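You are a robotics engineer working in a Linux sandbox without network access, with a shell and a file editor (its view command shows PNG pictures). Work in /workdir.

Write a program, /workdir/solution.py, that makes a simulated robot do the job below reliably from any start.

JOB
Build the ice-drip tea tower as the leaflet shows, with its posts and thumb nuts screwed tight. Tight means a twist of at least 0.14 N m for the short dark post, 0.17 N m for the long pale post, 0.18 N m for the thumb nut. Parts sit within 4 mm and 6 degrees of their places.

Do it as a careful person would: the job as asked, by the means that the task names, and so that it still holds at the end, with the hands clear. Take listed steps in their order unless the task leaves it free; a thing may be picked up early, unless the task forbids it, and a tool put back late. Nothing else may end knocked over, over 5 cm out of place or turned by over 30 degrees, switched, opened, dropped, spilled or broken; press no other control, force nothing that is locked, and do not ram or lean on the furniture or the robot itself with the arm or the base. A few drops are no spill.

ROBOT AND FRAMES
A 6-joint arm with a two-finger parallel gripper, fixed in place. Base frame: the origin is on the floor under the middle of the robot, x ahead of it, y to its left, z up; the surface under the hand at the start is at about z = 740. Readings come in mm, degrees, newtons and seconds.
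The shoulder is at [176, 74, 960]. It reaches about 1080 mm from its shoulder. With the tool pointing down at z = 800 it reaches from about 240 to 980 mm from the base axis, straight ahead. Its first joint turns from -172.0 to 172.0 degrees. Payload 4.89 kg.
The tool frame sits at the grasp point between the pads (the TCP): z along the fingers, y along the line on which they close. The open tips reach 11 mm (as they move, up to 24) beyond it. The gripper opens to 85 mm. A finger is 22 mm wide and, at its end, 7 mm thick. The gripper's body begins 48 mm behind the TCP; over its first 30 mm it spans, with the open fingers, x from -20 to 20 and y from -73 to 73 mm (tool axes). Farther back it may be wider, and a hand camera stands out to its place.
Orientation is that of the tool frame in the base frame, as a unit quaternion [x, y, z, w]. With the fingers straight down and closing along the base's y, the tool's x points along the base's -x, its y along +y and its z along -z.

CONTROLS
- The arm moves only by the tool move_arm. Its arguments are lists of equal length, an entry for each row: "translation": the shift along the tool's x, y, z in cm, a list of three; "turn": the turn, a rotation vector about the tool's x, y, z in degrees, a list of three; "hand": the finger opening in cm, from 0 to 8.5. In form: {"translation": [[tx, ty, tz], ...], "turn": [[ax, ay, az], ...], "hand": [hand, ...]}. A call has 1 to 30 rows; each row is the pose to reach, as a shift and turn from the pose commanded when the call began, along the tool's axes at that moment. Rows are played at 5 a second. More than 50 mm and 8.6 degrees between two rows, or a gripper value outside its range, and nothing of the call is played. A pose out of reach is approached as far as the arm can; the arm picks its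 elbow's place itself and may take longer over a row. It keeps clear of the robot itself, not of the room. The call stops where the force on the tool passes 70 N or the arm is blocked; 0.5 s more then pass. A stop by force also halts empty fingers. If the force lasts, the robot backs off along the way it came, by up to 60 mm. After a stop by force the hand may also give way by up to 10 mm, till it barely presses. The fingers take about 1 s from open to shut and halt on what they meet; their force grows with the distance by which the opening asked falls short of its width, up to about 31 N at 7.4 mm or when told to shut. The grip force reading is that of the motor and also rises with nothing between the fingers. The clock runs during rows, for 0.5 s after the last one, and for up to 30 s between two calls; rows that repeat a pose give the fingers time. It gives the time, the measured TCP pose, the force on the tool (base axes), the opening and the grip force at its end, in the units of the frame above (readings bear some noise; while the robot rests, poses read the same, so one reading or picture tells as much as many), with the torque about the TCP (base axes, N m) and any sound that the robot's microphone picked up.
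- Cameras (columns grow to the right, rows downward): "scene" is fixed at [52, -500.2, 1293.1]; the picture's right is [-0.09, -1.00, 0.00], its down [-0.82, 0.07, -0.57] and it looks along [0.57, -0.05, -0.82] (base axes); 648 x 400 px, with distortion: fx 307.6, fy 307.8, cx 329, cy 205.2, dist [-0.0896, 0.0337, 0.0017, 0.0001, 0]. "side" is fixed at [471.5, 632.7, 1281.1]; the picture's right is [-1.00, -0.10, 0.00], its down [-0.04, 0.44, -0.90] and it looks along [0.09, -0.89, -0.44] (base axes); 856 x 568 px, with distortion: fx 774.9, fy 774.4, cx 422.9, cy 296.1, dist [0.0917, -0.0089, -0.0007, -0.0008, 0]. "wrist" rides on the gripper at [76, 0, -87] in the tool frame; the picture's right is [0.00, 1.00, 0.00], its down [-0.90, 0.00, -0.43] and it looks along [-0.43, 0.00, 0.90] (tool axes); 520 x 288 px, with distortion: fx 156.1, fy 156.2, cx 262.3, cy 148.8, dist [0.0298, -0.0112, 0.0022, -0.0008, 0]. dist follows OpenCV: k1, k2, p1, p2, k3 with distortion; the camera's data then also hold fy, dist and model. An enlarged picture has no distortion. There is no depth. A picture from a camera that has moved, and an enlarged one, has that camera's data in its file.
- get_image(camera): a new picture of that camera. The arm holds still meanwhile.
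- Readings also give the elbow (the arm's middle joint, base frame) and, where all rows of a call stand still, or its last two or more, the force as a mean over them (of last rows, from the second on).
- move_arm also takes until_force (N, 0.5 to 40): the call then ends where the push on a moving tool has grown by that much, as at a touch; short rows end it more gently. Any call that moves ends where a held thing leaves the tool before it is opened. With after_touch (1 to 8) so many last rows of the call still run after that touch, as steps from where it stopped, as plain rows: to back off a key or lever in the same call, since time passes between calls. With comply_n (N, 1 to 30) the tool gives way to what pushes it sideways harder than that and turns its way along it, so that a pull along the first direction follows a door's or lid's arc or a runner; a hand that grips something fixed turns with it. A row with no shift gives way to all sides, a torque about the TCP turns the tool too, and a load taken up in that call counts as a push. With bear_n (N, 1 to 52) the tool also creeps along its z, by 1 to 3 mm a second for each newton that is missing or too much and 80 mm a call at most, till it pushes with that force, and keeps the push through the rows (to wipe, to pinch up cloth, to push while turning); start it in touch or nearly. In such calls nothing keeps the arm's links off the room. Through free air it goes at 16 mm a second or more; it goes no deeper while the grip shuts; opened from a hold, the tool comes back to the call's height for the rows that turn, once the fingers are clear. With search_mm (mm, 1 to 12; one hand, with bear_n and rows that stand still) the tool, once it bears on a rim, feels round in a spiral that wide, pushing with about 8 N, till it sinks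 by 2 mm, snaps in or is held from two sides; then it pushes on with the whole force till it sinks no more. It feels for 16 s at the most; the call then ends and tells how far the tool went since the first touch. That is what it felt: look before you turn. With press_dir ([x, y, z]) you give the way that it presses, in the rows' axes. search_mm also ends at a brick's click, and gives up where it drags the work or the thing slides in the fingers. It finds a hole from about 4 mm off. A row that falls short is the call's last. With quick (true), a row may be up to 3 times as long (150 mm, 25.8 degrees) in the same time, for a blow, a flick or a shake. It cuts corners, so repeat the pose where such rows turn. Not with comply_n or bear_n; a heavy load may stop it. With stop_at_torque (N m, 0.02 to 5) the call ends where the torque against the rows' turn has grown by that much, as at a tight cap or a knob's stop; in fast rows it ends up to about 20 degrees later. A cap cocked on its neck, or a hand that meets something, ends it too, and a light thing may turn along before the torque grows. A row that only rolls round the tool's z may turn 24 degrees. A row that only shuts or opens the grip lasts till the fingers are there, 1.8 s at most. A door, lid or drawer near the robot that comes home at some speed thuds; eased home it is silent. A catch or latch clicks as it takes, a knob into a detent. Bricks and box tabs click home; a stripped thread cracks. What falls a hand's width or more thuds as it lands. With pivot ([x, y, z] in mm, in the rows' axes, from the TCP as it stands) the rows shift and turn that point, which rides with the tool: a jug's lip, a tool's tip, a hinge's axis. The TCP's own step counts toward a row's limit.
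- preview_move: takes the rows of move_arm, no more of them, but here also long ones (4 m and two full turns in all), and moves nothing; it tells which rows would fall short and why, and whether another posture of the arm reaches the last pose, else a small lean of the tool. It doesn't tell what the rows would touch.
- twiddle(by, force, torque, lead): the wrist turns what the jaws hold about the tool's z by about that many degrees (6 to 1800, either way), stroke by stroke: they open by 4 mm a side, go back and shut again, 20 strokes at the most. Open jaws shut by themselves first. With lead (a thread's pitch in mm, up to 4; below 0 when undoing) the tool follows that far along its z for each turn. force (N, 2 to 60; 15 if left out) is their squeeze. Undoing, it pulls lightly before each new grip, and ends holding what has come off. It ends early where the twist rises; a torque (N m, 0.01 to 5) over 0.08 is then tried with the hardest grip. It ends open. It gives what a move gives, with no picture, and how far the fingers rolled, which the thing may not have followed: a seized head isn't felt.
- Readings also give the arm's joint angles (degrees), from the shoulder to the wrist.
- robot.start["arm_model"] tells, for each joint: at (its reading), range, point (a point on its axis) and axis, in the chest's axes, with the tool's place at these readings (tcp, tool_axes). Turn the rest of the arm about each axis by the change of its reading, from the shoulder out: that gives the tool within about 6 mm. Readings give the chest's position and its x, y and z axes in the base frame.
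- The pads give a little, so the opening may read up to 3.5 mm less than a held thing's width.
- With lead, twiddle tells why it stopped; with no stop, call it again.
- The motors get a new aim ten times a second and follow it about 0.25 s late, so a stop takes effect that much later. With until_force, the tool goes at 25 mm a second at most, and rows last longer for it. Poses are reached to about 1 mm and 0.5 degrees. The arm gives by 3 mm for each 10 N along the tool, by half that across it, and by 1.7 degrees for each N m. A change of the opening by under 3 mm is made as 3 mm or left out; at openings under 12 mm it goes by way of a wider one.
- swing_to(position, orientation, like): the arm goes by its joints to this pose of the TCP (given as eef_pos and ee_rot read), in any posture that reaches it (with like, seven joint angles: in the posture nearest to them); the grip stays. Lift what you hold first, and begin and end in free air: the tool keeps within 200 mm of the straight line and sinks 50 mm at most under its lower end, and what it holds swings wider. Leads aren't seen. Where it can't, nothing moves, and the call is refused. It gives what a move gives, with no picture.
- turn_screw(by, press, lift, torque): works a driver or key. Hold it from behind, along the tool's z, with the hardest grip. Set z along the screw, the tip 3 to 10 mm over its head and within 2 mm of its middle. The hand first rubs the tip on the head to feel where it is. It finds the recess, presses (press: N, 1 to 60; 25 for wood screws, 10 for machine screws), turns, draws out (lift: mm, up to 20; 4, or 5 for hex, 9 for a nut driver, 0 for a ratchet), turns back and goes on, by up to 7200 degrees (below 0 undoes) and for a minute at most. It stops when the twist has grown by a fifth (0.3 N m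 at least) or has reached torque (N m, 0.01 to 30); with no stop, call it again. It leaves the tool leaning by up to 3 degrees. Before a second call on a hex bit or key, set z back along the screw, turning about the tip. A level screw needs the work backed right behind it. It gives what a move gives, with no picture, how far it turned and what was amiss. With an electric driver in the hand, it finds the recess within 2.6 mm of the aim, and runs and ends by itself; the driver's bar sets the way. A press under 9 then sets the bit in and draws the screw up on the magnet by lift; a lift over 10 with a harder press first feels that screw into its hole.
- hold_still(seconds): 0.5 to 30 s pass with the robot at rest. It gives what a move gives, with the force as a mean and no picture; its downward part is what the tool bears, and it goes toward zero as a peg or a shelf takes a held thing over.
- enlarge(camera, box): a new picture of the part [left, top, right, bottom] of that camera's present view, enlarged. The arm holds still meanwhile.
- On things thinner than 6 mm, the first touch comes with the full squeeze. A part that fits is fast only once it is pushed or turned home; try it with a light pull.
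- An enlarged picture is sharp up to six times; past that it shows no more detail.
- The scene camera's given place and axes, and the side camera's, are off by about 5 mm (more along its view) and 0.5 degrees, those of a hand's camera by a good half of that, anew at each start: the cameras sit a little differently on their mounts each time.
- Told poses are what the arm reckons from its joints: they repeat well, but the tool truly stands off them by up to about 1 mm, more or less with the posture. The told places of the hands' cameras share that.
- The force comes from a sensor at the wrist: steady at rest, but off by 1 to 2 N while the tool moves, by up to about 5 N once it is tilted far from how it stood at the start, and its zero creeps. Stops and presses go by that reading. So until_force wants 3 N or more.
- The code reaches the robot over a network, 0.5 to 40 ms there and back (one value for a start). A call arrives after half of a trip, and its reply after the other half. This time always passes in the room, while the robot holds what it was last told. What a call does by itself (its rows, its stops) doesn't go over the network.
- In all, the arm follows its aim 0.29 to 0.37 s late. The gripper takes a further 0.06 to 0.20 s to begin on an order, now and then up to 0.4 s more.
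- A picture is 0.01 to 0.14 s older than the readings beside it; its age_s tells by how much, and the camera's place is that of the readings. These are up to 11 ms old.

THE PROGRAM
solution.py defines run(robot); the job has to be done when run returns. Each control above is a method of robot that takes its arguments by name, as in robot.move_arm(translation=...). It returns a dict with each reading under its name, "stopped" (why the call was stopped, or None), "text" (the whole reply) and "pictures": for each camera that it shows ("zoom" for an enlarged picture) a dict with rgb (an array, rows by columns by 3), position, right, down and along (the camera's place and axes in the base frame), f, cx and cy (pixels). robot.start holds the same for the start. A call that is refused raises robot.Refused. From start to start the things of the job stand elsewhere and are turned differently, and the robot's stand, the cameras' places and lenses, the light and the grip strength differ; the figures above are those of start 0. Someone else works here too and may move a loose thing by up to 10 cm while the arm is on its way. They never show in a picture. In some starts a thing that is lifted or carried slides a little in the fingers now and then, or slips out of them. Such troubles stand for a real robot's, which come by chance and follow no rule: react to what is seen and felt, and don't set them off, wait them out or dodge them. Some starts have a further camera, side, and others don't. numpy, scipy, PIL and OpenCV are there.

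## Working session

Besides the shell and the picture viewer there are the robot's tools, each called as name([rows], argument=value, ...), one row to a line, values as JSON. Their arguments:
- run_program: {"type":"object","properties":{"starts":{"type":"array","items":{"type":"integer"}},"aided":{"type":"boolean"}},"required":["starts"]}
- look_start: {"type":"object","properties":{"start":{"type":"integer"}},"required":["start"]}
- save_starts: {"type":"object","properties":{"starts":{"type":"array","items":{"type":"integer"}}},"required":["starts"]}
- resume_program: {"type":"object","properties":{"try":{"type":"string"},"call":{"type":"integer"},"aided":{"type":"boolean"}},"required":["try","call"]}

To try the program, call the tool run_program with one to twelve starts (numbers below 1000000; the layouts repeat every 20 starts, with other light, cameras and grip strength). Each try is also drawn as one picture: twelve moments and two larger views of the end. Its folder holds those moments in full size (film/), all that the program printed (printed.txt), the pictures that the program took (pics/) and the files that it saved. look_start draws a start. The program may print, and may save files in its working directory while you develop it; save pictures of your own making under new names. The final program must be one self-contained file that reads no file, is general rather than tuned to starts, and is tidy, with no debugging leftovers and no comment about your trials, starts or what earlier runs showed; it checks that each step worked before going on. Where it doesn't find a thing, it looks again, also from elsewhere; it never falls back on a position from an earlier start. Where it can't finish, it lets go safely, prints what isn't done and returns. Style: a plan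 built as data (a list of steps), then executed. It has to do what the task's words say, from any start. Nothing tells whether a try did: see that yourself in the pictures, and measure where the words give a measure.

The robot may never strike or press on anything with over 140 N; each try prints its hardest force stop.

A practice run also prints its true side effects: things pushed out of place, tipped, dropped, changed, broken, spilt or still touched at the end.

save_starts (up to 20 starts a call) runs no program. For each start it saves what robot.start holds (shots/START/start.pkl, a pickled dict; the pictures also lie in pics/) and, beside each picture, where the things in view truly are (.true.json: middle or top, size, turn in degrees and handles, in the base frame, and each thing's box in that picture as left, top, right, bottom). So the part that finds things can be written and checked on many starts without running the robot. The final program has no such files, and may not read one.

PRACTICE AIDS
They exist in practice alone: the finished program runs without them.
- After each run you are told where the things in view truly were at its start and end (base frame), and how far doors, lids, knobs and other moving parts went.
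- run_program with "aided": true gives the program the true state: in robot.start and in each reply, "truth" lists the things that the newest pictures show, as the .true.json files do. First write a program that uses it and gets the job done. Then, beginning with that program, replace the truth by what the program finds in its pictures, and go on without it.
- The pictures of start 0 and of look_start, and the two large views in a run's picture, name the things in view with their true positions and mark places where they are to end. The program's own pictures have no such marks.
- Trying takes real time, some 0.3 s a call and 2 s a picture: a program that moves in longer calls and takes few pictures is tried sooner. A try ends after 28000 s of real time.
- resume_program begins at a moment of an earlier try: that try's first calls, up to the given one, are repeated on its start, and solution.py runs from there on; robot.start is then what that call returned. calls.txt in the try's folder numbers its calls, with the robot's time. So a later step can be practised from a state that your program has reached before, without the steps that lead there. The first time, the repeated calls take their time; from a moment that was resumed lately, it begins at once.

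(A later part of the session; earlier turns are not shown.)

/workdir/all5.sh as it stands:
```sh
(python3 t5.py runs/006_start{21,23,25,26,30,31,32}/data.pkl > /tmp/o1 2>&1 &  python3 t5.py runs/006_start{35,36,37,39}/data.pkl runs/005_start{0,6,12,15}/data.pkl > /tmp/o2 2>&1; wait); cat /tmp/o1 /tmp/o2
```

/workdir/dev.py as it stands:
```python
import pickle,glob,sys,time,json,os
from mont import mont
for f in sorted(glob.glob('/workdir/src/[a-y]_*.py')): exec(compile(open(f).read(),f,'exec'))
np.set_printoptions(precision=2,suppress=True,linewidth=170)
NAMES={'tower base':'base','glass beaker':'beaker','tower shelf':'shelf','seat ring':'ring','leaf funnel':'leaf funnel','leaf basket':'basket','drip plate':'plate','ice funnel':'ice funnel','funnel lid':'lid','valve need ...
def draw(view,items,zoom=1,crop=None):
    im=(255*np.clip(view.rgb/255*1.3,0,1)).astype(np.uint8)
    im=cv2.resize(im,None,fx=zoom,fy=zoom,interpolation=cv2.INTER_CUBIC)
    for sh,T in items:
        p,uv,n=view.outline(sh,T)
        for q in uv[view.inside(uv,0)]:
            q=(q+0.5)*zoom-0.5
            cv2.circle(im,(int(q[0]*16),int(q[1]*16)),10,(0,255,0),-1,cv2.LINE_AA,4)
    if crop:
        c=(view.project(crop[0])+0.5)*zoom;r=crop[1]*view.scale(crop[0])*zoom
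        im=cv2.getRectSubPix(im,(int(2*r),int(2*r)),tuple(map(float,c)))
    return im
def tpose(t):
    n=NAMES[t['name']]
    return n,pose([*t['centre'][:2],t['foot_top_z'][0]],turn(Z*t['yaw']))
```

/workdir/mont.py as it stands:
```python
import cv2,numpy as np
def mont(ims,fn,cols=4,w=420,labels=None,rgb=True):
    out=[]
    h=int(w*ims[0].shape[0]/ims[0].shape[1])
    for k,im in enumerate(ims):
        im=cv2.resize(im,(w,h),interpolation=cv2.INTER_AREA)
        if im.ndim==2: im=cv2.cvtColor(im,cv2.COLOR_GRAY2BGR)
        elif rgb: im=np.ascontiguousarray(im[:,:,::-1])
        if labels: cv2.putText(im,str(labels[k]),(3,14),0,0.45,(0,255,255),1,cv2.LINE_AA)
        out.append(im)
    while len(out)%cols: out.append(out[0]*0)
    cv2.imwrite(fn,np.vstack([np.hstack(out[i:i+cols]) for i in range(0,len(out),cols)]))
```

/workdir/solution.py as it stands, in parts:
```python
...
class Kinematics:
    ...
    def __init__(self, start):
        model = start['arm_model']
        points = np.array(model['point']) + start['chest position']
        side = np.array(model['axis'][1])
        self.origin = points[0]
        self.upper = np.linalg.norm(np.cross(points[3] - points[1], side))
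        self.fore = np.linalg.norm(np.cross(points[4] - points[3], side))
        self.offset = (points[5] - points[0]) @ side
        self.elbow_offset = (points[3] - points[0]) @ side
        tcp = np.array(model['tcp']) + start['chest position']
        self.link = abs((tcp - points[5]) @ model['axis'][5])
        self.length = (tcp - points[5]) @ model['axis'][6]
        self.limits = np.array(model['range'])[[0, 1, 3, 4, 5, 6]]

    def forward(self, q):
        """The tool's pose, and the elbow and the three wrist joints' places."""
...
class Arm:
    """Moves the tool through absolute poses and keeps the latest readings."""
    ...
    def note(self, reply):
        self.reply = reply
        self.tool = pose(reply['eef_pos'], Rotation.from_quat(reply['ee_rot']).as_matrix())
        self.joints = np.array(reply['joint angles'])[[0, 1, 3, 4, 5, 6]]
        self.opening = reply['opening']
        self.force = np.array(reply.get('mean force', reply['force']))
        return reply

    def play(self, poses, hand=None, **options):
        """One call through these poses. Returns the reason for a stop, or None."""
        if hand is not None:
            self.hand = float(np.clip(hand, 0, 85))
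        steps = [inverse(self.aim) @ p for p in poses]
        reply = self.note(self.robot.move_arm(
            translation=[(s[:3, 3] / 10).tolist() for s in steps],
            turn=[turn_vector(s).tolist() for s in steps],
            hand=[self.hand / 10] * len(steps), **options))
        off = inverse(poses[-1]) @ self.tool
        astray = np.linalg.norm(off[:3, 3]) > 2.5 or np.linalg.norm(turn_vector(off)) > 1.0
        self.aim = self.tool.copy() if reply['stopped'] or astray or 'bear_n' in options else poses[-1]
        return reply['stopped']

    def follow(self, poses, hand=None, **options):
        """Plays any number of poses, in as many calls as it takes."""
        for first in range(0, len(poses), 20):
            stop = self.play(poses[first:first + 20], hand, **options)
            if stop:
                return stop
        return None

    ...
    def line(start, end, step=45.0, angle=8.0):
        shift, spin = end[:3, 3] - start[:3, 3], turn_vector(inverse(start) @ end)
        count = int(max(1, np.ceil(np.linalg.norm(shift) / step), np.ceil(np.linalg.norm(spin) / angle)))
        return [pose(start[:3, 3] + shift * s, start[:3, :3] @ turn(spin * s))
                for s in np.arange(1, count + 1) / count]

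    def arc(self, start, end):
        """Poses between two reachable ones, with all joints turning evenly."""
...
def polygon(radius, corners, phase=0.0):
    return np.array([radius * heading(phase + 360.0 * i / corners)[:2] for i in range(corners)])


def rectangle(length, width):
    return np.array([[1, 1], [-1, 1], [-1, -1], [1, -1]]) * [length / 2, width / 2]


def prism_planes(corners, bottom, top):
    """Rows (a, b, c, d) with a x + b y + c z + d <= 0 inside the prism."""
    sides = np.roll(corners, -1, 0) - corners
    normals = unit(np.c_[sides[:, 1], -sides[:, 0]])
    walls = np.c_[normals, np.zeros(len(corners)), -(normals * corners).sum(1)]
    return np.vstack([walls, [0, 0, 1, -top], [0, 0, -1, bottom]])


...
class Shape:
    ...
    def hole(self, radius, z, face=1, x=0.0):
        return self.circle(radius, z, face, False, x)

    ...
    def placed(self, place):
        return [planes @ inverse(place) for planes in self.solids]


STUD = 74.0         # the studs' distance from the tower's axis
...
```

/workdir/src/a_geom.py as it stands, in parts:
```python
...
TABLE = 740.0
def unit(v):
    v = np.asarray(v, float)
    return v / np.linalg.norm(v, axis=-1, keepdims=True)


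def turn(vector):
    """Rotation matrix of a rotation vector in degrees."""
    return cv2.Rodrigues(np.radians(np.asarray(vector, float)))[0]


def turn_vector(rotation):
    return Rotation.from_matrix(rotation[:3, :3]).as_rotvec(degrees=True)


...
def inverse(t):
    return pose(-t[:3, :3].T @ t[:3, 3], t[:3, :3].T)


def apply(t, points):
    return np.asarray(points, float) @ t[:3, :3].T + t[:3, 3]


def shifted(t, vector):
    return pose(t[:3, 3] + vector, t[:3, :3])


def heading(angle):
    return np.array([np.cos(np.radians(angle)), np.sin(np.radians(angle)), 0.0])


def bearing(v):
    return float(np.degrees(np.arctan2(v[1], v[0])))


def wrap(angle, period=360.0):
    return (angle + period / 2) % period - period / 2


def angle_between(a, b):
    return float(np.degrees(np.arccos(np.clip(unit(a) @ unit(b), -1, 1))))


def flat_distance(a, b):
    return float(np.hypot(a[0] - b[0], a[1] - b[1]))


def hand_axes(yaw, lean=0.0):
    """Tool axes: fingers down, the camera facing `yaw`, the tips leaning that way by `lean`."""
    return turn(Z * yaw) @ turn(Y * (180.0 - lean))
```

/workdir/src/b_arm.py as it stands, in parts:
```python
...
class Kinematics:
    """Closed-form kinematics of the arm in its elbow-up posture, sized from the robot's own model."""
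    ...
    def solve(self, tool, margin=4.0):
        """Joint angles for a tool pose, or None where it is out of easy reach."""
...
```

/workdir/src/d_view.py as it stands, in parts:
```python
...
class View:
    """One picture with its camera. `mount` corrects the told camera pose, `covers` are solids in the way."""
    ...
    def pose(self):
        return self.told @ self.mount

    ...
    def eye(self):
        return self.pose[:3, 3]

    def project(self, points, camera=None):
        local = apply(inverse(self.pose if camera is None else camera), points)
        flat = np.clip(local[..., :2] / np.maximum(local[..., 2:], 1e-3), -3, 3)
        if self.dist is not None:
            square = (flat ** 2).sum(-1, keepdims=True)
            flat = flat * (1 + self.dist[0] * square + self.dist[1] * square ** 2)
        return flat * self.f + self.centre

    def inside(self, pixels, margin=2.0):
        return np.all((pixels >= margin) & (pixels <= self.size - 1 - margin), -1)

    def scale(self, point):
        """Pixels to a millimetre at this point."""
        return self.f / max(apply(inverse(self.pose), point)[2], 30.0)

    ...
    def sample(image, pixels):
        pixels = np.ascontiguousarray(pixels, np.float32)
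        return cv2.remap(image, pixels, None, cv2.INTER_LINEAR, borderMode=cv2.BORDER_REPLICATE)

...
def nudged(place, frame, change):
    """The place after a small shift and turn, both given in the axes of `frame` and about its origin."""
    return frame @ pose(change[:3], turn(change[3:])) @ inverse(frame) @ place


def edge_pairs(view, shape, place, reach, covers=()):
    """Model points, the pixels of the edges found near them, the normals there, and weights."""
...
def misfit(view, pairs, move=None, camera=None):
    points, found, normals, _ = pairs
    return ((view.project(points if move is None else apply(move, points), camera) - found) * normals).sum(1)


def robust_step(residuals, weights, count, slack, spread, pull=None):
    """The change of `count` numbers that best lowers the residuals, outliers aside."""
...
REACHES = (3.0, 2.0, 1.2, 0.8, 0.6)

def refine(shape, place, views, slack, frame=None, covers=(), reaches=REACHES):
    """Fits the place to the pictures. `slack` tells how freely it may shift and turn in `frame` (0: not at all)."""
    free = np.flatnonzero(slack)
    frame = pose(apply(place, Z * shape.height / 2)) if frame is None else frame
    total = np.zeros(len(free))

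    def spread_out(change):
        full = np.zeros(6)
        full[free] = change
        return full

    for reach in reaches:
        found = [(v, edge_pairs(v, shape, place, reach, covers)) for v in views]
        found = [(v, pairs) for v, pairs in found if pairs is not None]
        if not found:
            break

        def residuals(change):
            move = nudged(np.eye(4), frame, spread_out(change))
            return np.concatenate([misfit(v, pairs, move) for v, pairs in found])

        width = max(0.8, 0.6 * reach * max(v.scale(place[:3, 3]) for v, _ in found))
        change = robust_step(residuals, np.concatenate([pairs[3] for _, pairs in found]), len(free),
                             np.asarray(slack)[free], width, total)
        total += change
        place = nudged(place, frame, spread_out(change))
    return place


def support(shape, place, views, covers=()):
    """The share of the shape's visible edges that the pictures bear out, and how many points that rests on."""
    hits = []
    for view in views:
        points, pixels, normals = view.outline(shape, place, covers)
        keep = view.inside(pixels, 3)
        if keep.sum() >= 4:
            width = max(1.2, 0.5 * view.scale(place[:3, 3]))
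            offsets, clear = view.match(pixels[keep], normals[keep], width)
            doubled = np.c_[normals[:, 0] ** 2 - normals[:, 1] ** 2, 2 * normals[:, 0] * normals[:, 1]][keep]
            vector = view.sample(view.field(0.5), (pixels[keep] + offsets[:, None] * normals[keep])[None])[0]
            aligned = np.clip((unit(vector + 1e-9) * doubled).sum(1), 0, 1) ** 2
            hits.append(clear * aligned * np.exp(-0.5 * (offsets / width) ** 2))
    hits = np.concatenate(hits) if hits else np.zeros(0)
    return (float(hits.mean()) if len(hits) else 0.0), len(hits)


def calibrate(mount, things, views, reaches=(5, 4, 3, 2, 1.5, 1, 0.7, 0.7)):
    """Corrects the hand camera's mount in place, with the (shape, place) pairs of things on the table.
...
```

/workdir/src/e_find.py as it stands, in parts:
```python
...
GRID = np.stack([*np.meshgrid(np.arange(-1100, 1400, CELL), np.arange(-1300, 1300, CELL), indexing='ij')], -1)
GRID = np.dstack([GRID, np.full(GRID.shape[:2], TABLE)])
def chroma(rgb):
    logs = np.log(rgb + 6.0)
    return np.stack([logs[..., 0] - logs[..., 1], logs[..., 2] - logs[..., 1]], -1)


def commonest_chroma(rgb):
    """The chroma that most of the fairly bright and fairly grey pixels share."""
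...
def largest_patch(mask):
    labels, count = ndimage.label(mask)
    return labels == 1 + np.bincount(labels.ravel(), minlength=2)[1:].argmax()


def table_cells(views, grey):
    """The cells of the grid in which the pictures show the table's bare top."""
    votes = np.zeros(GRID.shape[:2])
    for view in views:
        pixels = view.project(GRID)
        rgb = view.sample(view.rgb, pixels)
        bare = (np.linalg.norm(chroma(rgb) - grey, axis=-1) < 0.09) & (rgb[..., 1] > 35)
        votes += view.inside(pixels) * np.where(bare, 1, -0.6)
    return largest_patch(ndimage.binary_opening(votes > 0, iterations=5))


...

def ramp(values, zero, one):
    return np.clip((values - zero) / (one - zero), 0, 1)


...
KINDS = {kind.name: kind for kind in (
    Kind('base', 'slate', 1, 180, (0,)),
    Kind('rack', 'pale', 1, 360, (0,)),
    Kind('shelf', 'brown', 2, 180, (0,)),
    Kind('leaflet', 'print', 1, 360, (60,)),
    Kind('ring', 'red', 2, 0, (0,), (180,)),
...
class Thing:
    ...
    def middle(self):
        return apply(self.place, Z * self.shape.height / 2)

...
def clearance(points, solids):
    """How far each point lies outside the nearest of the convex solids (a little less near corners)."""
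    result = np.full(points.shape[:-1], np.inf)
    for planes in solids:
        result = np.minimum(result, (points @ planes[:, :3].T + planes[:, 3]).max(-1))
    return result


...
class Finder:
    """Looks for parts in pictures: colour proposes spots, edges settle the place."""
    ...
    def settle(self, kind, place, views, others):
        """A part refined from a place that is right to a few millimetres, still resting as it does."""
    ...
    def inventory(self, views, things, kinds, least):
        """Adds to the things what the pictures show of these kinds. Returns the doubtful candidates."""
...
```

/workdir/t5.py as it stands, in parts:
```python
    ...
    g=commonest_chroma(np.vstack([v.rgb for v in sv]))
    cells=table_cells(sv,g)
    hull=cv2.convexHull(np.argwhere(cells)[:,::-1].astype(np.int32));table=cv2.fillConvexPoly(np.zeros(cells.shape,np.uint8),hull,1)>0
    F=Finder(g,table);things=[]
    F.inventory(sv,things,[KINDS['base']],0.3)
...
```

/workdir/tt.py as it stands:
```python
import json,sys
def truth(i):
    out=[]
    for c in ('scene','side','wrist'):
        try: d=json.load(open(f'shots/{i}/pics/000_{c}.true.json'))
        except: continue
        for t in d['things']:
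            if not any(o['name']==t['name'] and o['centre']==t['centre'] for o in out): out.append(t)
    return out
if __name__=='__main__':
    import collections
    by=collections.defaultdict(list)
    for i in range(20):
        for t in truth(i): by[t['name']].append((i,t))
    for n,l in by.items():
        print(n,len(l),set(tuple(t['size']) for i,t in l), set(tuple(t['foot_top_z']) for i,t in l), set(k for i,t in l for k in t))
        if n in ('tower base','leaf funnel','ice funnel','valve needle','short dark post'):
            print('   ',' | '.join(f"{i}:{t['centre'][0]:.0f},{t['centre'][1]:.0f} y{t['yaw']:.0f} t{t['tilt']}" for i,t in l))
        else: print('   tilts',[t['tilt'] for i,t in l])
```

View /workdir/v/a.png

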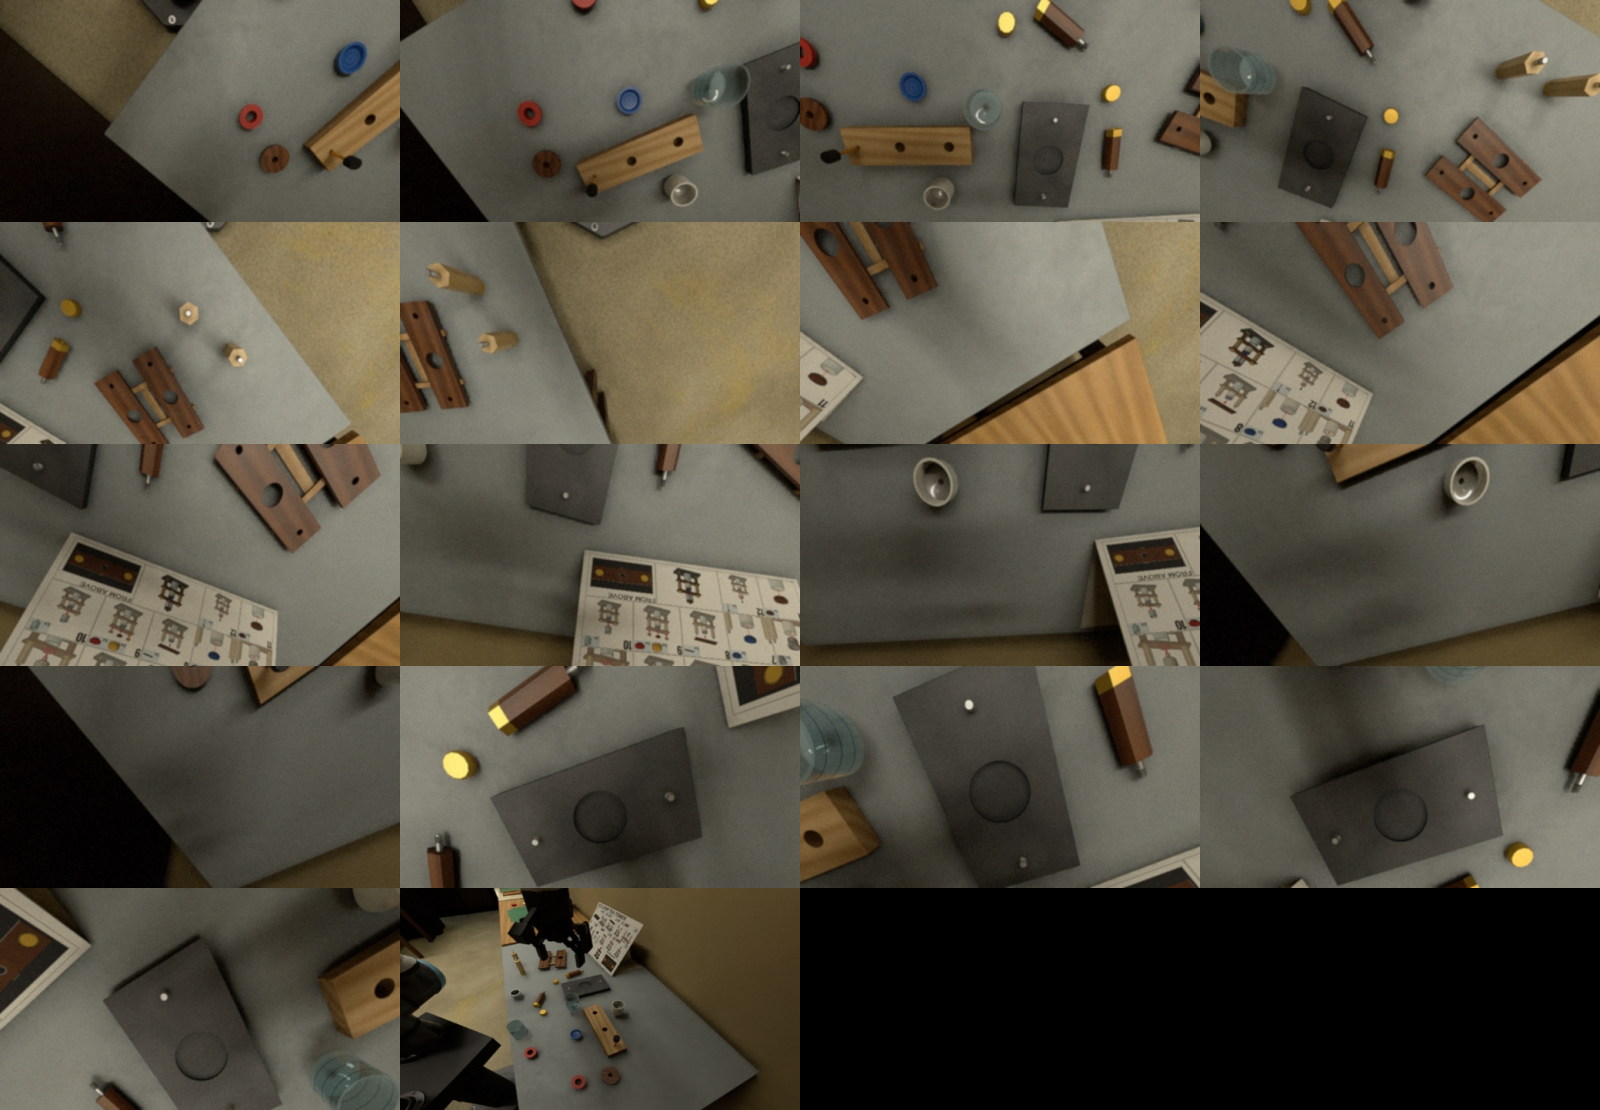

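```bash
cd /workdir
python3 - <<'E'
from dev import *
from tt import truth
d=pickle.load(open('runs/006_start23/data.pkl','rb'))
w=d['start']['pictures']['wrist'];print({k:v for k,v in w.items() if k!='rgb'})
for x in d['shots'][::8]:
    p=x['pic'];R=Rotation.from_quat(x['reply']['ee_rot']).as_matrix()
    print(x['reply']['ee_rot'],x['reply']['eef_pos'],R.T@p['along'],p['cx'],p['cy'],p['f'],p['position'],p['along'],list(p))
for i in range(20):
    st=pickle.load(open(f'shots/{i}/start.pkl','rb'));k=Kinematics(st)
    b=[t for t in truth(i) if t['name']=='tower base'][0]
    c=np.array([*b['centre'][:2],0.]);az=bearing(c-k.origin)
    zs=[z for z in range(900,1400,10) if k.solve(pose(c+Z*z,hand_axes(az))) is not None]
    far=sorted([(round(flat_distance(t['centre'],k.origin)),NAMES[t['name']]) for t in truth(i)])
    print(i,k.origin.round(),np.round(st['eef_pos']),'base r',round(flat_distance(c,k.origin)),'zmax',max(zs),far[0],[f for f in far if f[0]>860])
E
```

```text
{'position': array([ 244.5, -448.9, 1170.6]), 'right': array([-0.,  1., -0.]), 'down': array([0.9 , 0.  , 0.43]), 'along': array([ 0.43,  0.  , -0.9 ]), 'f': 156.1, 'cx': 262.3, 'cy': 148.8, 'fy': 156.2, 'dist': array([ 0.03, -0.01,  0.  , -0.  ,  0.  ]), 'model': 'radial', 'age_s': 0.03}
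[0.716, 0.698, -0.001, 0.0] [45.6, -579.6, 1069.6] [-0.43  0.    0.9 ] 259.6 255.6 270.4 [  47.  -501.8 1155.3] [-0.01 -0.43 -0.9 ] ['position', 'right', 'down', 'along', 'f', 'cx', 'cy', 'age_s', 'rgb']
[0.17, 0.978, -0.019, 0.118] [775.3, -255.4, 1070.0] [-0.43 -0.    0.9 ] 259.6 255.6 270.4 [ 685.2 -222.5 1135.2] [ 0.6  -0.21 -0.77] ['position', 'right', 'down', 'along', 'f', 'cx', 'cy', 'age_s', 'rgb']
[0.784, -0.621, 0.0, -0.001] [564.8, -392.6, 931.9] [-0.43 -0.    0.9 ] 260.0 250.1 315.9 [ 581.2 -466.7 1017.6] [-0.1   0.42 -0.9 ] ['position', 'right', 'down', 'along', 'f', 'cx', 'cy', 'age_s', 'rgb']
0 [ 60.   0. 960.] [ 461. -380. 1012.] base r 562 zmax 1390 (461, 'ring') [(900, 'ice funnel')]
1 [ 60.   0. 960.] [ 434. -229.  994.] base r 626 zmax 1340 (504, 'ring') [(928, 'basket'), (946, 'ring'), (981, 'lid')]
2 [ 60.   0. 960.] [ 206. -498. 1080.] base r 557 zmax 1390 (424, 'pale post') [(876, 'ice funnel')]
3 [ 60.  -0. 960.] [532.  -9. 987.] base r 624 zmax 1340 (307, 'beaker') []
4 [ 60.   0. 960.] [ 560.   10. 1088.] base r 543 zmax 1390 (347, 'dark post') []
5 [ 60.   0. 960.] [ 603.  120. 1083.] base r 599 zmax 1360 (438, 'lid') []
6 [ 60.  -0. 960.] [548. -34. 985.] base r 714 zmax 1250 (488, 'dark post') [(914, 'lid'), (968, 'ice funnel')]
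7 [ 60.   0. 960.] [ 442. -165. 1044.] base r 518 zmax 1390 (441, 'dark post') [(884, 'ice funnel'), (929, 'lid')]
8 [ 60.   0. 960.] [517. 217. 985.] base r 700 zmax 1270 (399, 'plate') []
9 [ 60.   0. 960.] [ 450. -135. 1048.] base r 636 zmax 1330 (397, 'ring') []
10 [ 60.  -0. 960.] [ 569. -158. 1016.] base r 634 zmax 1330 (425, 'leaf funnel') [(923, 'lid')]
11 [ 60.   0. 960.] [ 569. -246. 1058.] base r 706 zmax 1260 (413, 'beaker') [(861, 'dark post')]
12 [ 60.   0. 960.] [556.  74. 991.] base r 679 zmax 1290 (502, 'ring') [(887, 'leaf funnel'), (887, 'needle'), (939, 'shelf'), (942, 'ice funnel')]
13 [ 60.   0. 960.] [ 596. -132. 1069.] base r 581 zmax 1370 (424, 'dark post') [(865, 'lid'), (901, 'basket')]
14 [ 60.   0. 960.] [ 276. -437. 1093.] base r 599 zmax 1360 (414, 'dark post') [(907, 'lid')]
15 [ 60.  -0. 960.] [ 265. -421. 1017.] base r 652 zmax 1310 (479, 'lid') [(906, 'plate'), (917, 'ice funnel'), (922, 'dark post')]
16 [ 60.   0. 960.] [ 524. -326. 1042.] base r 673 zmax 1290 (539, 'plate') [(869, 'nut'), (877, 'dark post'), (925, 'ice funnel')]
17 [ 60.  -0. 960.] [ 312. -392.  991.] base r 669 zmax 1300 (487, 'ring') [(899, 'lid'), (920, 'dark post')]
18 [ 60.   0. 960.] [ 159. -620. 1078.] base r 604 zmax 1350 (407, 'nut') [(905, 'ice funnel')]
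19 [ 60.   0. 960.] [ 252. -386. 1023.] base r 551 zmax 1390 (371, 'nut') []
```

```bash
cd /workdir; python3 - <<'E'
s=open('src/d_view.py').read()
a=s.index("def refine(");b=s.index("def support(")
s=s[:a]+'''def align(things, views, slack, frame, covers=(), reaches=REACHES):
    """The common move that fits these (shape, place) pairs to the pictures.

    `slack` tells how freely they may shift and turn in `frame` (0: not at all).
    """
    free = np.flatnonzero(slack)
    total, moved = np.zeros(len(free)), np.eye(4)

    def move(change):
        full = np.zeros(6)
        full[free] = change
        return nudged(np.eye(4), frame, full)

    for reach in reaches:
        found = []
        for i, (shape, place) in enumerate(things):
            rest = [s for j, (other, at) in enumerate(things) if j != i for s in other.placed(moved @ at)]
            found += [(v, edge_pairs(v, shape, moved @ place, reach, rest + list(covers))) for v in views]
        found = [(v, pairs) for v, pairs in found if pairs is not None]
        if not found:
            break

        def residuals(change):
            return np.concatenate([misfit(v, pairs, move(change)) for v, pairs in found])

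        width = max(0.8, 0.6 * reach * max(v.scale(frame[:3, 3]) for v, _ in found))
        change = robust_step(residuals, np.concatenate([pairs[3] for _, pairs in found]), len(free),
                             np.asarray(slack)[free], width, total)
        total += change
        moved = move(change) @ moved
    return moved


def refine(shape, place, views, slack, frame=None, covers=(), reaches=REACHES):
    """The place of one shape, fitted to the pictures."""
    frame = pose(apply(place, Z * shape.height / 2)) if frame is None else frame
    return align([(shape, place)], views, slack, frame, covers, reaches) @ place


'''+s[b:]
open('src/d_view.py','w').write(s)
s=open('src/e_find.py').read()
a=s.index("def table_cells(");b=s.index("def ramp(")
s=s[:a]+'''def table_votes(view, grey):
    """For each cell of the grid: above zero where the picture shows bare table, below where it shows other things."""
    pixels = view.project(GRID)
    rgb = view.sample(view.rgb, pixels)
    bare = (np.linalg.norm(chroma(rgb) - grey, axis=-1) < 0.09) & (rgb[..., 1] > 35)
    return view.inside(pixels) * np.where(bare, 1, -0.6)


def table_top(votes):
    """The cells that the table's top covers, as far as it has been seen."""
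    bare = largest_patch(ndimage.binary_opening(votes > 0, iterations=5))
    top = np.zeros(bare.shape, np.uint8)
    if bare.any():
        cv2.fillConvexPoly(top, cv2.convexHull(np.argwhere(bare)[:, ::-1].astype(np.int32)), 1)
    return top > 0


'''+s[b:]
open('src/e_find.py','w').write(s)
s=open('t5.py').read()
s=s.replace("""    cells=table_cells(sv,g)
    hull=cv2.convexHull(np.argwhere(cells)[:,::-1].astype(np.int32));table=cv2.fillConvexPoly(np.zeros(cells.shape,np.uint8),hull,1)>0
""","    table=table_top(sum(table_votes(v,g) for v in sv))\n")
open('t5.py','w').write(s)
E
cat > src/f_room.py <<'E'


# ----------------------------------------------------------------------------
# The hand's bulk, and keeping it clear of things
# ----------------------------------------------------------------------------

TRAVEL_LEVEL = TABLE + 128      # above every loose part, wherever it may have been put


def tip_reach(opening):
    """How far the finger tips reach beyond the TCP."""
    return 24.0 - 57.15 * (0.9947 - np.sqrt(1 - (opening / 114.3 - 0.103) ** 2))


def box_points(low, high, spacing=10.0):
    lines = [np.linspace(a, b, 2 + int(abs(b - a) / spacing)) for a, b in zip(low, high)]
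    points = np.stack(np.meshgrid(*lines), -1).reshape(-1, 3)
    return points[np.any(np.isclose(points, low) | np.isclose(points, high), axis=1)]


def finger_boxes(opening):
    """The pad and the link behind it of one finger, as pairs of opposite corners in the tool frame."""
    half, tip = opening / 2, tip_reach(opening)
    return [((-11, half, tip - 38), (11, half + 8, tip)), ((-14, half + 2, tip - 62), (14, half + 30, tip - 36))]


@functools.lru_cache(maxsize=None)
def hand_points(opening):
    """Points on the pads, and on the rest of the hand with its camera, in the tool frame."""
    pad, link = (box_points(*box) for box in finger_boxes(opening))
    span = 66 + opening / 12
    knuckle = box_points((-20, opening / 2 + 8, -48), (20, span, -32))
    side = np.vstack([link, knuckle])
    body = [side, side * [1, -1, 1], box_points((-20, -span, -95), (20, span, -48), 12),
            box_points((-52, -16, -115), (-30, 16, -77), 12), box_points((60, -22, -115), (100, 22, -75), 12),
            box_points((38, -8, -125), (66, 8, -95), 12)]
    body += [np.c_[polygon(42, 16), np.full(16, z)] for z in range(-200, -80, 22)]
    return np.vstack([pad, pad * [1, -1, 1]]), np.vstack(body)


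def finger_solids(tool, opening):
    solids = []
    for low, high in finger_boxes(opening):
        corners = rectangle(high[0] - low[0], high[1] - low[1]) + [0, (low[1] + high[1]) / 2]
        solids += [prism_planes(side * corners, low[2], high[2]) @ inverse(tool) for side in (1, -1)]
    return solids


def needed_rise(points, things, sideways, above):
    """How far the points must rise to keep these margins from the things and the table."""
    need = TABLE + above - points[:, 2].min()
    for thing in things:
        bound = np.hypot(thing.shape.radius, thing.shape.height / 2) + max(sideways, above) * 1.5
        near = points[np.hypot(*(points - thing.middle)[:, :2].T) < bound]
        for planes in thing.solids if len(near) else ():
            slope = np.where(np.abs(planes[:, 2]) < 1e-6, 1e-6, planes[:, 2])
            grown = planes[:, 3] - sideways * np.hypot(planes[:, 0], planes[:, 1]) - above * np.abs(slope)
            crossing = -(near @ planes[:, :3].T + grown) / slope
            top, bottom = crossing[:, slope > 0].min(1), crossing[:, slope < 0].max(1)
            need = max(need, top[top > bottom].max(initial=-np.inf))
    return need


class Room:
    """The things as last seen, and the room that they leave for the arm."""

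    def __init__(self, kin):
        self.kin = kin
        self.things = []

    def named(self, name):
        return [thing for thing in self.things if thing.name == name]

    def apart_from(self, *some):
        return [thing for thing in self.things if thing not in some]

    def arm_rise(self, tool, things):
        joints = self.kin.solve(tool)
        if joints is None:
            return np.inf
        elbow, first, second, third = self.kin.forward(joints)[1]
        return needed_rise(np.vstack([np.linspace(elbow, first, 8), second, third]), things, 72, 72)

    def fits(self, tool, opening, margin, part, carried=False):
        """Whether the hand can come straight down to this pose at the part, keeping a margin from all else."""
        pads, body = (apply(tool, points) for points in hand_points(round(opening)))
        others = self.apart_from(part)
        return (self.arm_rise(tool, others) <= 0 and needed_rise(pads, others, min(margin, 8), 0.5) <= 0
                and needed_rise(body, others, margin, max(margin, 6)) <= 0
                and (carried or needed_rise(body, [part], 2, 2) <= 0))

    def travel_rise(self, tool, opening, part=None, hold=None, margin=18.0):
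        """How far this pose lies under the height at which the hand and its load may travel."""
        points = np.vstack(hand_points(round(opening)))
        if part is not None:
            points = np.vstack([points, apply(hold, np.vstack([part.shape.corners, part.shape.samples[::3, 0]]))])
        points = apply(tool, points)
        return max(needed_rise(points, self.apart_from(part), margin, margin), TRAVEL_LEVEL - points[:, 2].min())
E
sed -i '1i import functools\nimport itertools\n' src/a_geom.py
cat > src/g_eyes.py <<'E'


# ----------------------------------------------------------------------------
# The hand camera
# ----------------------------------------------------------------------------

class Camera:
    """Takes enlarged pictures with the hand camera, and keeps its calibration."""

    def __init__(self, robot, arm):
        self.robot, self.arm = robot, arm
        self.mount = np.eye(4)
        self.whole = View(robot.start['pictures']['wrist'], self.mount)
        self.on_tool = inverse(arm.tool) @ self.whole.told
        self.bias = np.zeros(3)
        self.taken = []

    def take(self, box):
        view = View(self.robot.enlarge(camera='wrist', box=box)['pictures']['zoom'], self.mount,
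                    finger_solids(self.arm.tool, self.arm.opening))
        view.tool = self.arm.tool
        view.told[:3, 3] -= self.bias
        return view

    def frame(self, points, margin):
        """A picture that shows these points with a margin around them."""
        camera = self.arm.tool @ self.on_tool
        around = np.vstack([np.eye(3), -np.eye(3)]) * margin
        pixels = self.whole.project((np.reshape(points, (-1, 1, 3)) + around).reshape(-1, 3), camera)
        size = self.whole.size
        low, high = np.clip(pixels.min(0), 0, size), np.clip(pixels.max(0), 0, size)
        span = np.round(size * np.clip(((high - low) / size).max(), 1 / 6, 1))
        corner = np.clip(np.round((low + high - span) / 2), 0, size - span)
        return self.take([int(v) for v in (*corner, *(corner + span))])

    def agree_with_arm(self, views):
        """Removes the fixed offset between the camera's told places and the tool's."""
        rows = np.vstack([np.hstack([view.tool[:3, :3], np.eye(3)[:, :2]]) for view in views])
        offsets = np.concatenate([view.told[:3, 3] - view.tool[:3, 3] for view in views])
        found = np.linalg.lstsq(rows, offsets, rcond=None)[0]
        self.on_tool[:3, 3], bias = found[:3], np.append(found[3:], 0.0)
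        self.bias += bias
        for view in views:
            view.told[:3, 3] -= bias

    def footprint(self, tool, box, places):
        """Which of these places a picture of the box would show from this tool pose."""
        pixels = self.whole.project(places, tool @ self.on_tool)
        return np.all((pixels > np.add(box[:2], 14)) & (pixels < np.subtract(box[2:], 14)), -1)
E
cat > src/h_work.py <<'E'


# ----------------------------------------------------------------------------
# Getting about and looking
# ----------------------------------------------------------------------------

class Trouble(Exception):
    """A move or a check that did not turn out as it should."""


SURVEY_BOX = [110, 0, 414, 168]
CLOSE_BOX = [132, 24, 392, 168]


class Scout:
    """Moves the hand about above the things and keeps track of where they are."""

    def __init__(self, robot):
        self.robot = robot
        self.arm = Arm(robot)
        self.kin = self.arm.kin
        self.camera = Camera(robot, self.arm)
        self.room = Room(self.kin)
        self.finder = None
        self.held = self.hold = None        # the part in the fingers, and its pose in the tool frame

    def azimuth(self, point):
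        return bearing(point - self.kin.origin)

    def lifted(self, tool, opening, part=None, hold=None):
        return shifted(tool, Z * max(0.0, self.room.travel_rise(tool, opening, part, hold)))

    def route(self, target, opening):
        """Poses that lead up, over everything and down to the target, or None."""
        load = max(opening, self.arm.opening), self.held, self.hold
        first, last = self.lifted(self.arm.aim, *load), self.lifted(target, *load)
        level = [first] + self.arm.arc(first, last)
        heights = np.array([tool[2, 3] + max(0.0, self.room.travel_rise(tool, *load)) for tool in level])
        heights[1:-1] = ndimage.maximum_filter1d(heights, 3)[1:-1]
        heights = np.minimum(np.maximum.accumulate(heights), np.maximum.accumulate(heights[::-1])[::-1])
        stops = [self.arm.aim] + [shifted(t, Z * (z - t[2, 3])) for t, z in zip(level, heights)] + [target]
        if any(self.kin.solve(tool, 0.0) is None for tool in stops[1:]):
            return None
        return [tool for a, b in zip(stops, stops[1:]) if not np.allclose(a, b, atol=0.02)
                for tool in self.arm.line(a, b, 48.0, 8.4)]

    def travel(self, target, opening=None):
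        """Takes the hand to the target; an empty one is set to the opening on the way."""
        poses = self.route(target, self.arm.opening if opening is None else opening)
        if poses is None:
            raise Trouble('no way leads there')
        self.expect_free(self.arm.follow(poses + [target], opening))

    def expect_free(self, stop):
        if stop:
            raise Trouble(f'the arm was stopped ({stop})')

    def viewpoints(self, point, height, turns):
        """Hand poses from which the camera looks down on the point, its side turned by about these angles."""
        poses = []
        for turned in turns:
            for lean, extra in itertools.product((0, 15, 30), (0, 30, -30)):
                axes = turn(Z * self.azimuth(point)) @ turn(Y * -lean) @ hand_axes(turned + extra)
                tool = self.lifted(pose(point - axes[:, 2] * height, axes), 85)
                if self.room.arm_rise(tool, self.room.things) <= 0:
                    poses.append(tool)
                    break
        return poses

    def scan_table(self):
        """Pictures from high up that together show the table twice over, as far as the arm could reach."""
        self.expect_free(self.arm.move(shifted(self.arm.aim, Z * max(0, TABLE + 330 - self.arm.aim[2, 3])), 85))
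        places = GRID[::4, ::4]
        radius = np.hypot(*np.moveaxis((places - self.kin.origin)[..., :2], -1, 0))
        pool = [pose(self.kin.origin * [1, 1, 0] + heading(a) * r + Z * (TABLE + 330), hand_axes(a, lean))
                for r, lean, stride in ((400, 0, 20), (590, 0, 15), (760, 14, 12)) for a in range(-140, 100, stride)]
        pool = [(tool, self.camera.footprint(tool, SURVEY_BOX, places)) for tool in pool
                if self.kin.solve(tool) is not None]
        views, seen = [], np.zeros(radius.shape)
        grey = commonest_chroma(self.camera.whole.rgb)
        votes = table_votes(self.camera.whole, grey) * 0.2 * (radius_of(GRID, self.arm.aim) < 400)
        while len(views) < 24:
            top = table_top(votes)[::4, ::4]
            wanted = np.where(top, ramp(seen, 2, 0), 0.3 * (seen == 0) * ndimage.binary_dilation(top, iterations=8))
            wanted = wanted * (radius > 270) * (radius < 1040)
            gains = np.array([wanted[shown].sum() for _, shown in pool])
            if gains.max() < 22:
                break
            way = np.array([flat_distance(tool[:3, 3], self.arm.aim[:3, 3]) for tool, _ in pool])
            tool, shown = pool.pop(int((gains / (way + 250) ** 2 * (gains >= 22)).argmax()))
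            self.travel(tool)
            views.append(self.camera.take(SURVEY_BOX))
            seen += shown
            votes += table_votes(views[-1], grey)
        grey = commonest_chroma(np.vstack([view.rgb for view in views]))
        self.finder = Finder(grey, table_top(sum(table_votes(view, grey) for view in views)))
        return views

    def close_views(self, point, turns, height=170.0):
        views = []
        for tool in self.viewpoints(point, height, turns):
            self.travel(tool)
            views.append(self.camera.frame(point, 105))
        return views

    def survey(self):
        """Finds the base, calibrates the camera on it, and then finds everything else."""
        things = self.room.things
        views = self.scan_table()
        self.finder.inventory(views, things, [KINDS['base'], KINDS['leaflet']], 0.3)
        if not self.room.named('base'):
            raise Trouble('the base is not to be seen')
        base = self.room.named('base')[0]
        views += self.close_views(base.middle, (-120, -30, 60, 140))
        self.camera.agree_with_arm(views)
        base.place = calibrate(self.camera.mount, [(base.shape, base.place)], views)[0]
        self.finder.inventory(views, things, KINDS.values(), 0.45)
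        self.finder.inventory(views, things, KINDS.values(), 0.32)


def radius_of(places, tool):
    return np.linalg.norm((places - tool[:3, 3])[..., :2], axis=-1)
E
cat > src/i_hand.py <<'E'


# ----------------------------------------------------------------------------
# Taking parts and putting them down
# ----------------------------------------------------------------------------

# For each part: its width, the height on its axis at which it is taken, and how far the tips reach past that.
GRIPS = {
    'dark post': (25, 60, 14), 'pale post': (25, 76, 14), 'nut': (28, 9, 6), 'shelf': (54, 5, 3.5),
    'beaker': (56, 52, 10), 'ice funnel': (56, 78, 10), 'leaf funnel': (48, 60, 9), 'basket': (48.6, 32, 2.7),
    'ring': (42, 13.5, 3), 'plate': (44, 11.5, 3), 'lid': (56, 12.5, 3), 'needle': (20, 93, 7),
}
LYING_GRIPS = {'dark post': 48, 'pale post': 56, 'nut': 7, 'beaker': 36, 'ice funnel': 60, 'leaf funnel': 50,
               'basket': 16, 'needle': 93}
MARGINS = {15.0: 0, 9.0: 12, 5.0: 30, 2.5: 70}     # room around the hand, and what having so little costs


class Grasp:
    """One way to take a part: the hand's axes, the point between the pads, and the opening on the way in."""

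    def __init__(self, part, yaw, lean, along=0.0):
        self.part, self.lean = part, lean
        self.width, station, depth = GRIPS[part.name]
        if part.tilt > 20 and part.tilt < 160:
            station, depth = LYING_GRIPS.get(part.name, station), 12
            self.width *= 1.155 if 'post' in part.name else 1
        axes = hand_axes(yaw, lean)
        tip = tip_reach(self.width)
        tool = pose(apply(part.place, [along, 0, station]) - axes @ [-5 * np.sign(lean), 0, tip - depth], axes)
        lowest = apply(tool, [[-11, 0, tip], [11, 0, tip]])[:, 2].min()
        if part.tilt < 20 and depth < 5:
            floor = apply(part.place, Z * station)[2] - depth - (2 if part.name == 'shelf' else 0) * abs(np.sign(lean))
        else:
            floor = TABLE + 2.5
        self.tool = shifted(tool, Z * max(0.0, floor - lowest))
        self.hold = inverse(self.tool) @ part.place
        self.skew = angle_between(-axes[:, 2], part.place[:3, 2])
        self.opening = min(85.0, self.width + 20)
        self.yaw, self.along = yaw, along

    def renewed(self):
        """The like grasp on the part as it is placed now."""
        yaw = min(grasp_yaws(self.part, self.yaw), key=lambda other: abs(wrap(other - self.yaw)))
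        grasp = Grasp(self.part, yaw, self.lean, self.along)
        grasp.opening = self.opening
        return grasp


def grasp_yaws(part, start):
    """The hand's yaws with which the pads meet the part squarely."""
    if 20 < part.tilt < 160:
        return bearing(part.place[:3, 2]) + np.array([0, 180])
    if part.name == 'shelf':
        return bearing(part.place[:3, 0]) + np.array([0, 180])
    if 'post' in part.name:
        return bearing(part.place[:3, 1]) + np.arange(0, 360, 60)
    return start + np.arange(0, 360, 15)


def spins(part, place):
    """The places that differ from this one only by a turn that makes no difference for the part."""
    return [place @ pose(rotation=turn(Z * angle)) for angle in range(0, 360, 180 if part.name == 'shelf' else 15)]


class Handler(Scout):
    """Chooses grasps, takes parts, follows them in the fingers and sets them down."""

    def room_cost(self, tool, opening, part, hold=None):
        """What the tightness of this pose costs; infinite where the hand cannot go there from above."""
        if self.kin.solve(tool) is None:
            return np.inf
        for margin, cost in MARGINS.items():
            if self.room.fits(tool, opening, margin, part, hold is not None):
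                lifted = self.lifted(tool, opening, part, inverse(tool) @ part.place if hold is None else hold)
                return np.inf if self.kin.solve(lifted) is None else cost
        return np.inf

    def wrist_cost(self, tool):
        joints = self.kin.solve(tool)
        return np.inf if joints is None else 0.04 * abs(joints[5]) + 0.3 * abs(joints[4] - 90) * (abs(joints[4] - 90) > 30)

    def best_of(self, options, extra_cost):
        """The cheapest of these (cost, option) pairs once the dearer-to-find extra cost is added, or None."""
        best, least = None, np.inf
        for cost, option in sorted(options, key=lambda pair: pair[0]):
            if cost >= least:
                break
            cost += extra_cost(option)
            if cost < least:
                best, least = option, cost
        return best, least

    def placing(self, part, hold, places, width):
        """The best hand pose that puts the held part at one of these places, and its cost."""
        tools = [spun @ inverse(hold) for place in places for spun in spins(part, place)]
        return self.best_of([(self.wrist_cost(tool), tool) for tool in tools],
                            lambda tool: self.room_cost(tool, min(85, width + 12), part, hold))

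    def grasps(self, part, most_skew):
        leans = (0, 12, -12, 24, -24, 36, -36, 45, -45, 54, -54)
        alongs = (0, 22, -22) if part.name == 'shelf' else (0,)
        options = []
        for yaw, lean, along in itertools.product(grasp_yaws(part, self.azimuth(part.middle)), leans, alongs):
            grasp = Grasp(part, yaw, lean, along)
            if grasp.skew <= most_skew:
                awkward = max(abs(lean), grasp.skew)
                options.append((self.wrist_cost(grasp.tool) + 1.5 * awkward + 0.3 * abs(along), grasp))
        return options

    def grasp_cost(self, grasp):
        costs = {spare: self.room_cost(grasp.tool, min(85, grasp.width + spare), grasp.part) + cost
                 for spare, cost in ((20, 0), (12, 8))}
        spare = min(costs, key=costs.get)
        grasp.opening = min(85, grasp.width + spare)
        return costs[spare]

    def direct_grasp(self, part, place, most_skew):
        """A grasp with which the part can go straight to its place, or None."""
        def cost(grasp):
            here = self.grasp_cost(grasp)
            return here if here == np.inf else here + self.placing(part, grasp.hold, [place], grasp.width)[1]
        return self.best_of(self.grasps(part, most_skew), cost)[0]

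    def parking_places(self, part):
        """Where the part can be stood upright within easy reach, the best first."""
        others = self.room.apart_from(part)
        inner = ndimage.binary_erosion(self.finder.cells, iterations=14)[::5, ::5]
        spots = GRID[::5, ::5][inner]
        free = np.min([clearance(spots + Z * (thing.middle[2] - TABLE) * (thing.name != 'leaflet'), thing.solids)
                       for thing in others], axis=0)
        reach = np.hypot(*(spots - self.kin.origin)[:, :2].T)
        cost = (np.linalg.norm(spots - part.middle, axis=1) * 0.1 + 1.5 * np.maximum(0, 100 - free)
                + 0.5 * np.maximum(0, np.abs(reach - 600) - 130))
        places = []
        for spot in spots[free > part.shape.radius + 25][np.argsort(cost[free > part.shape.radius + 25])]:
            if len(places) < 6 and all(flat_distance(spot, place[:3, 3]) > 70 for place in places):
                places.append(pose(spot))
        if 'funnel' in part.name:
            holes = [rack.place @ pose([x, 0, 6]) for rack in self.room.named('rack') for x in (75, -15)]
            places = [hole for hole in holes if flat_distance(hole[:3, 3], self.kin.origin) < 860] + places
        return places

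    def parking_grasp(self, part):
        """A grasp with which the part can be stood upright somewhere within easy reach, and that place."""
        options = self.grasps(part, 58)
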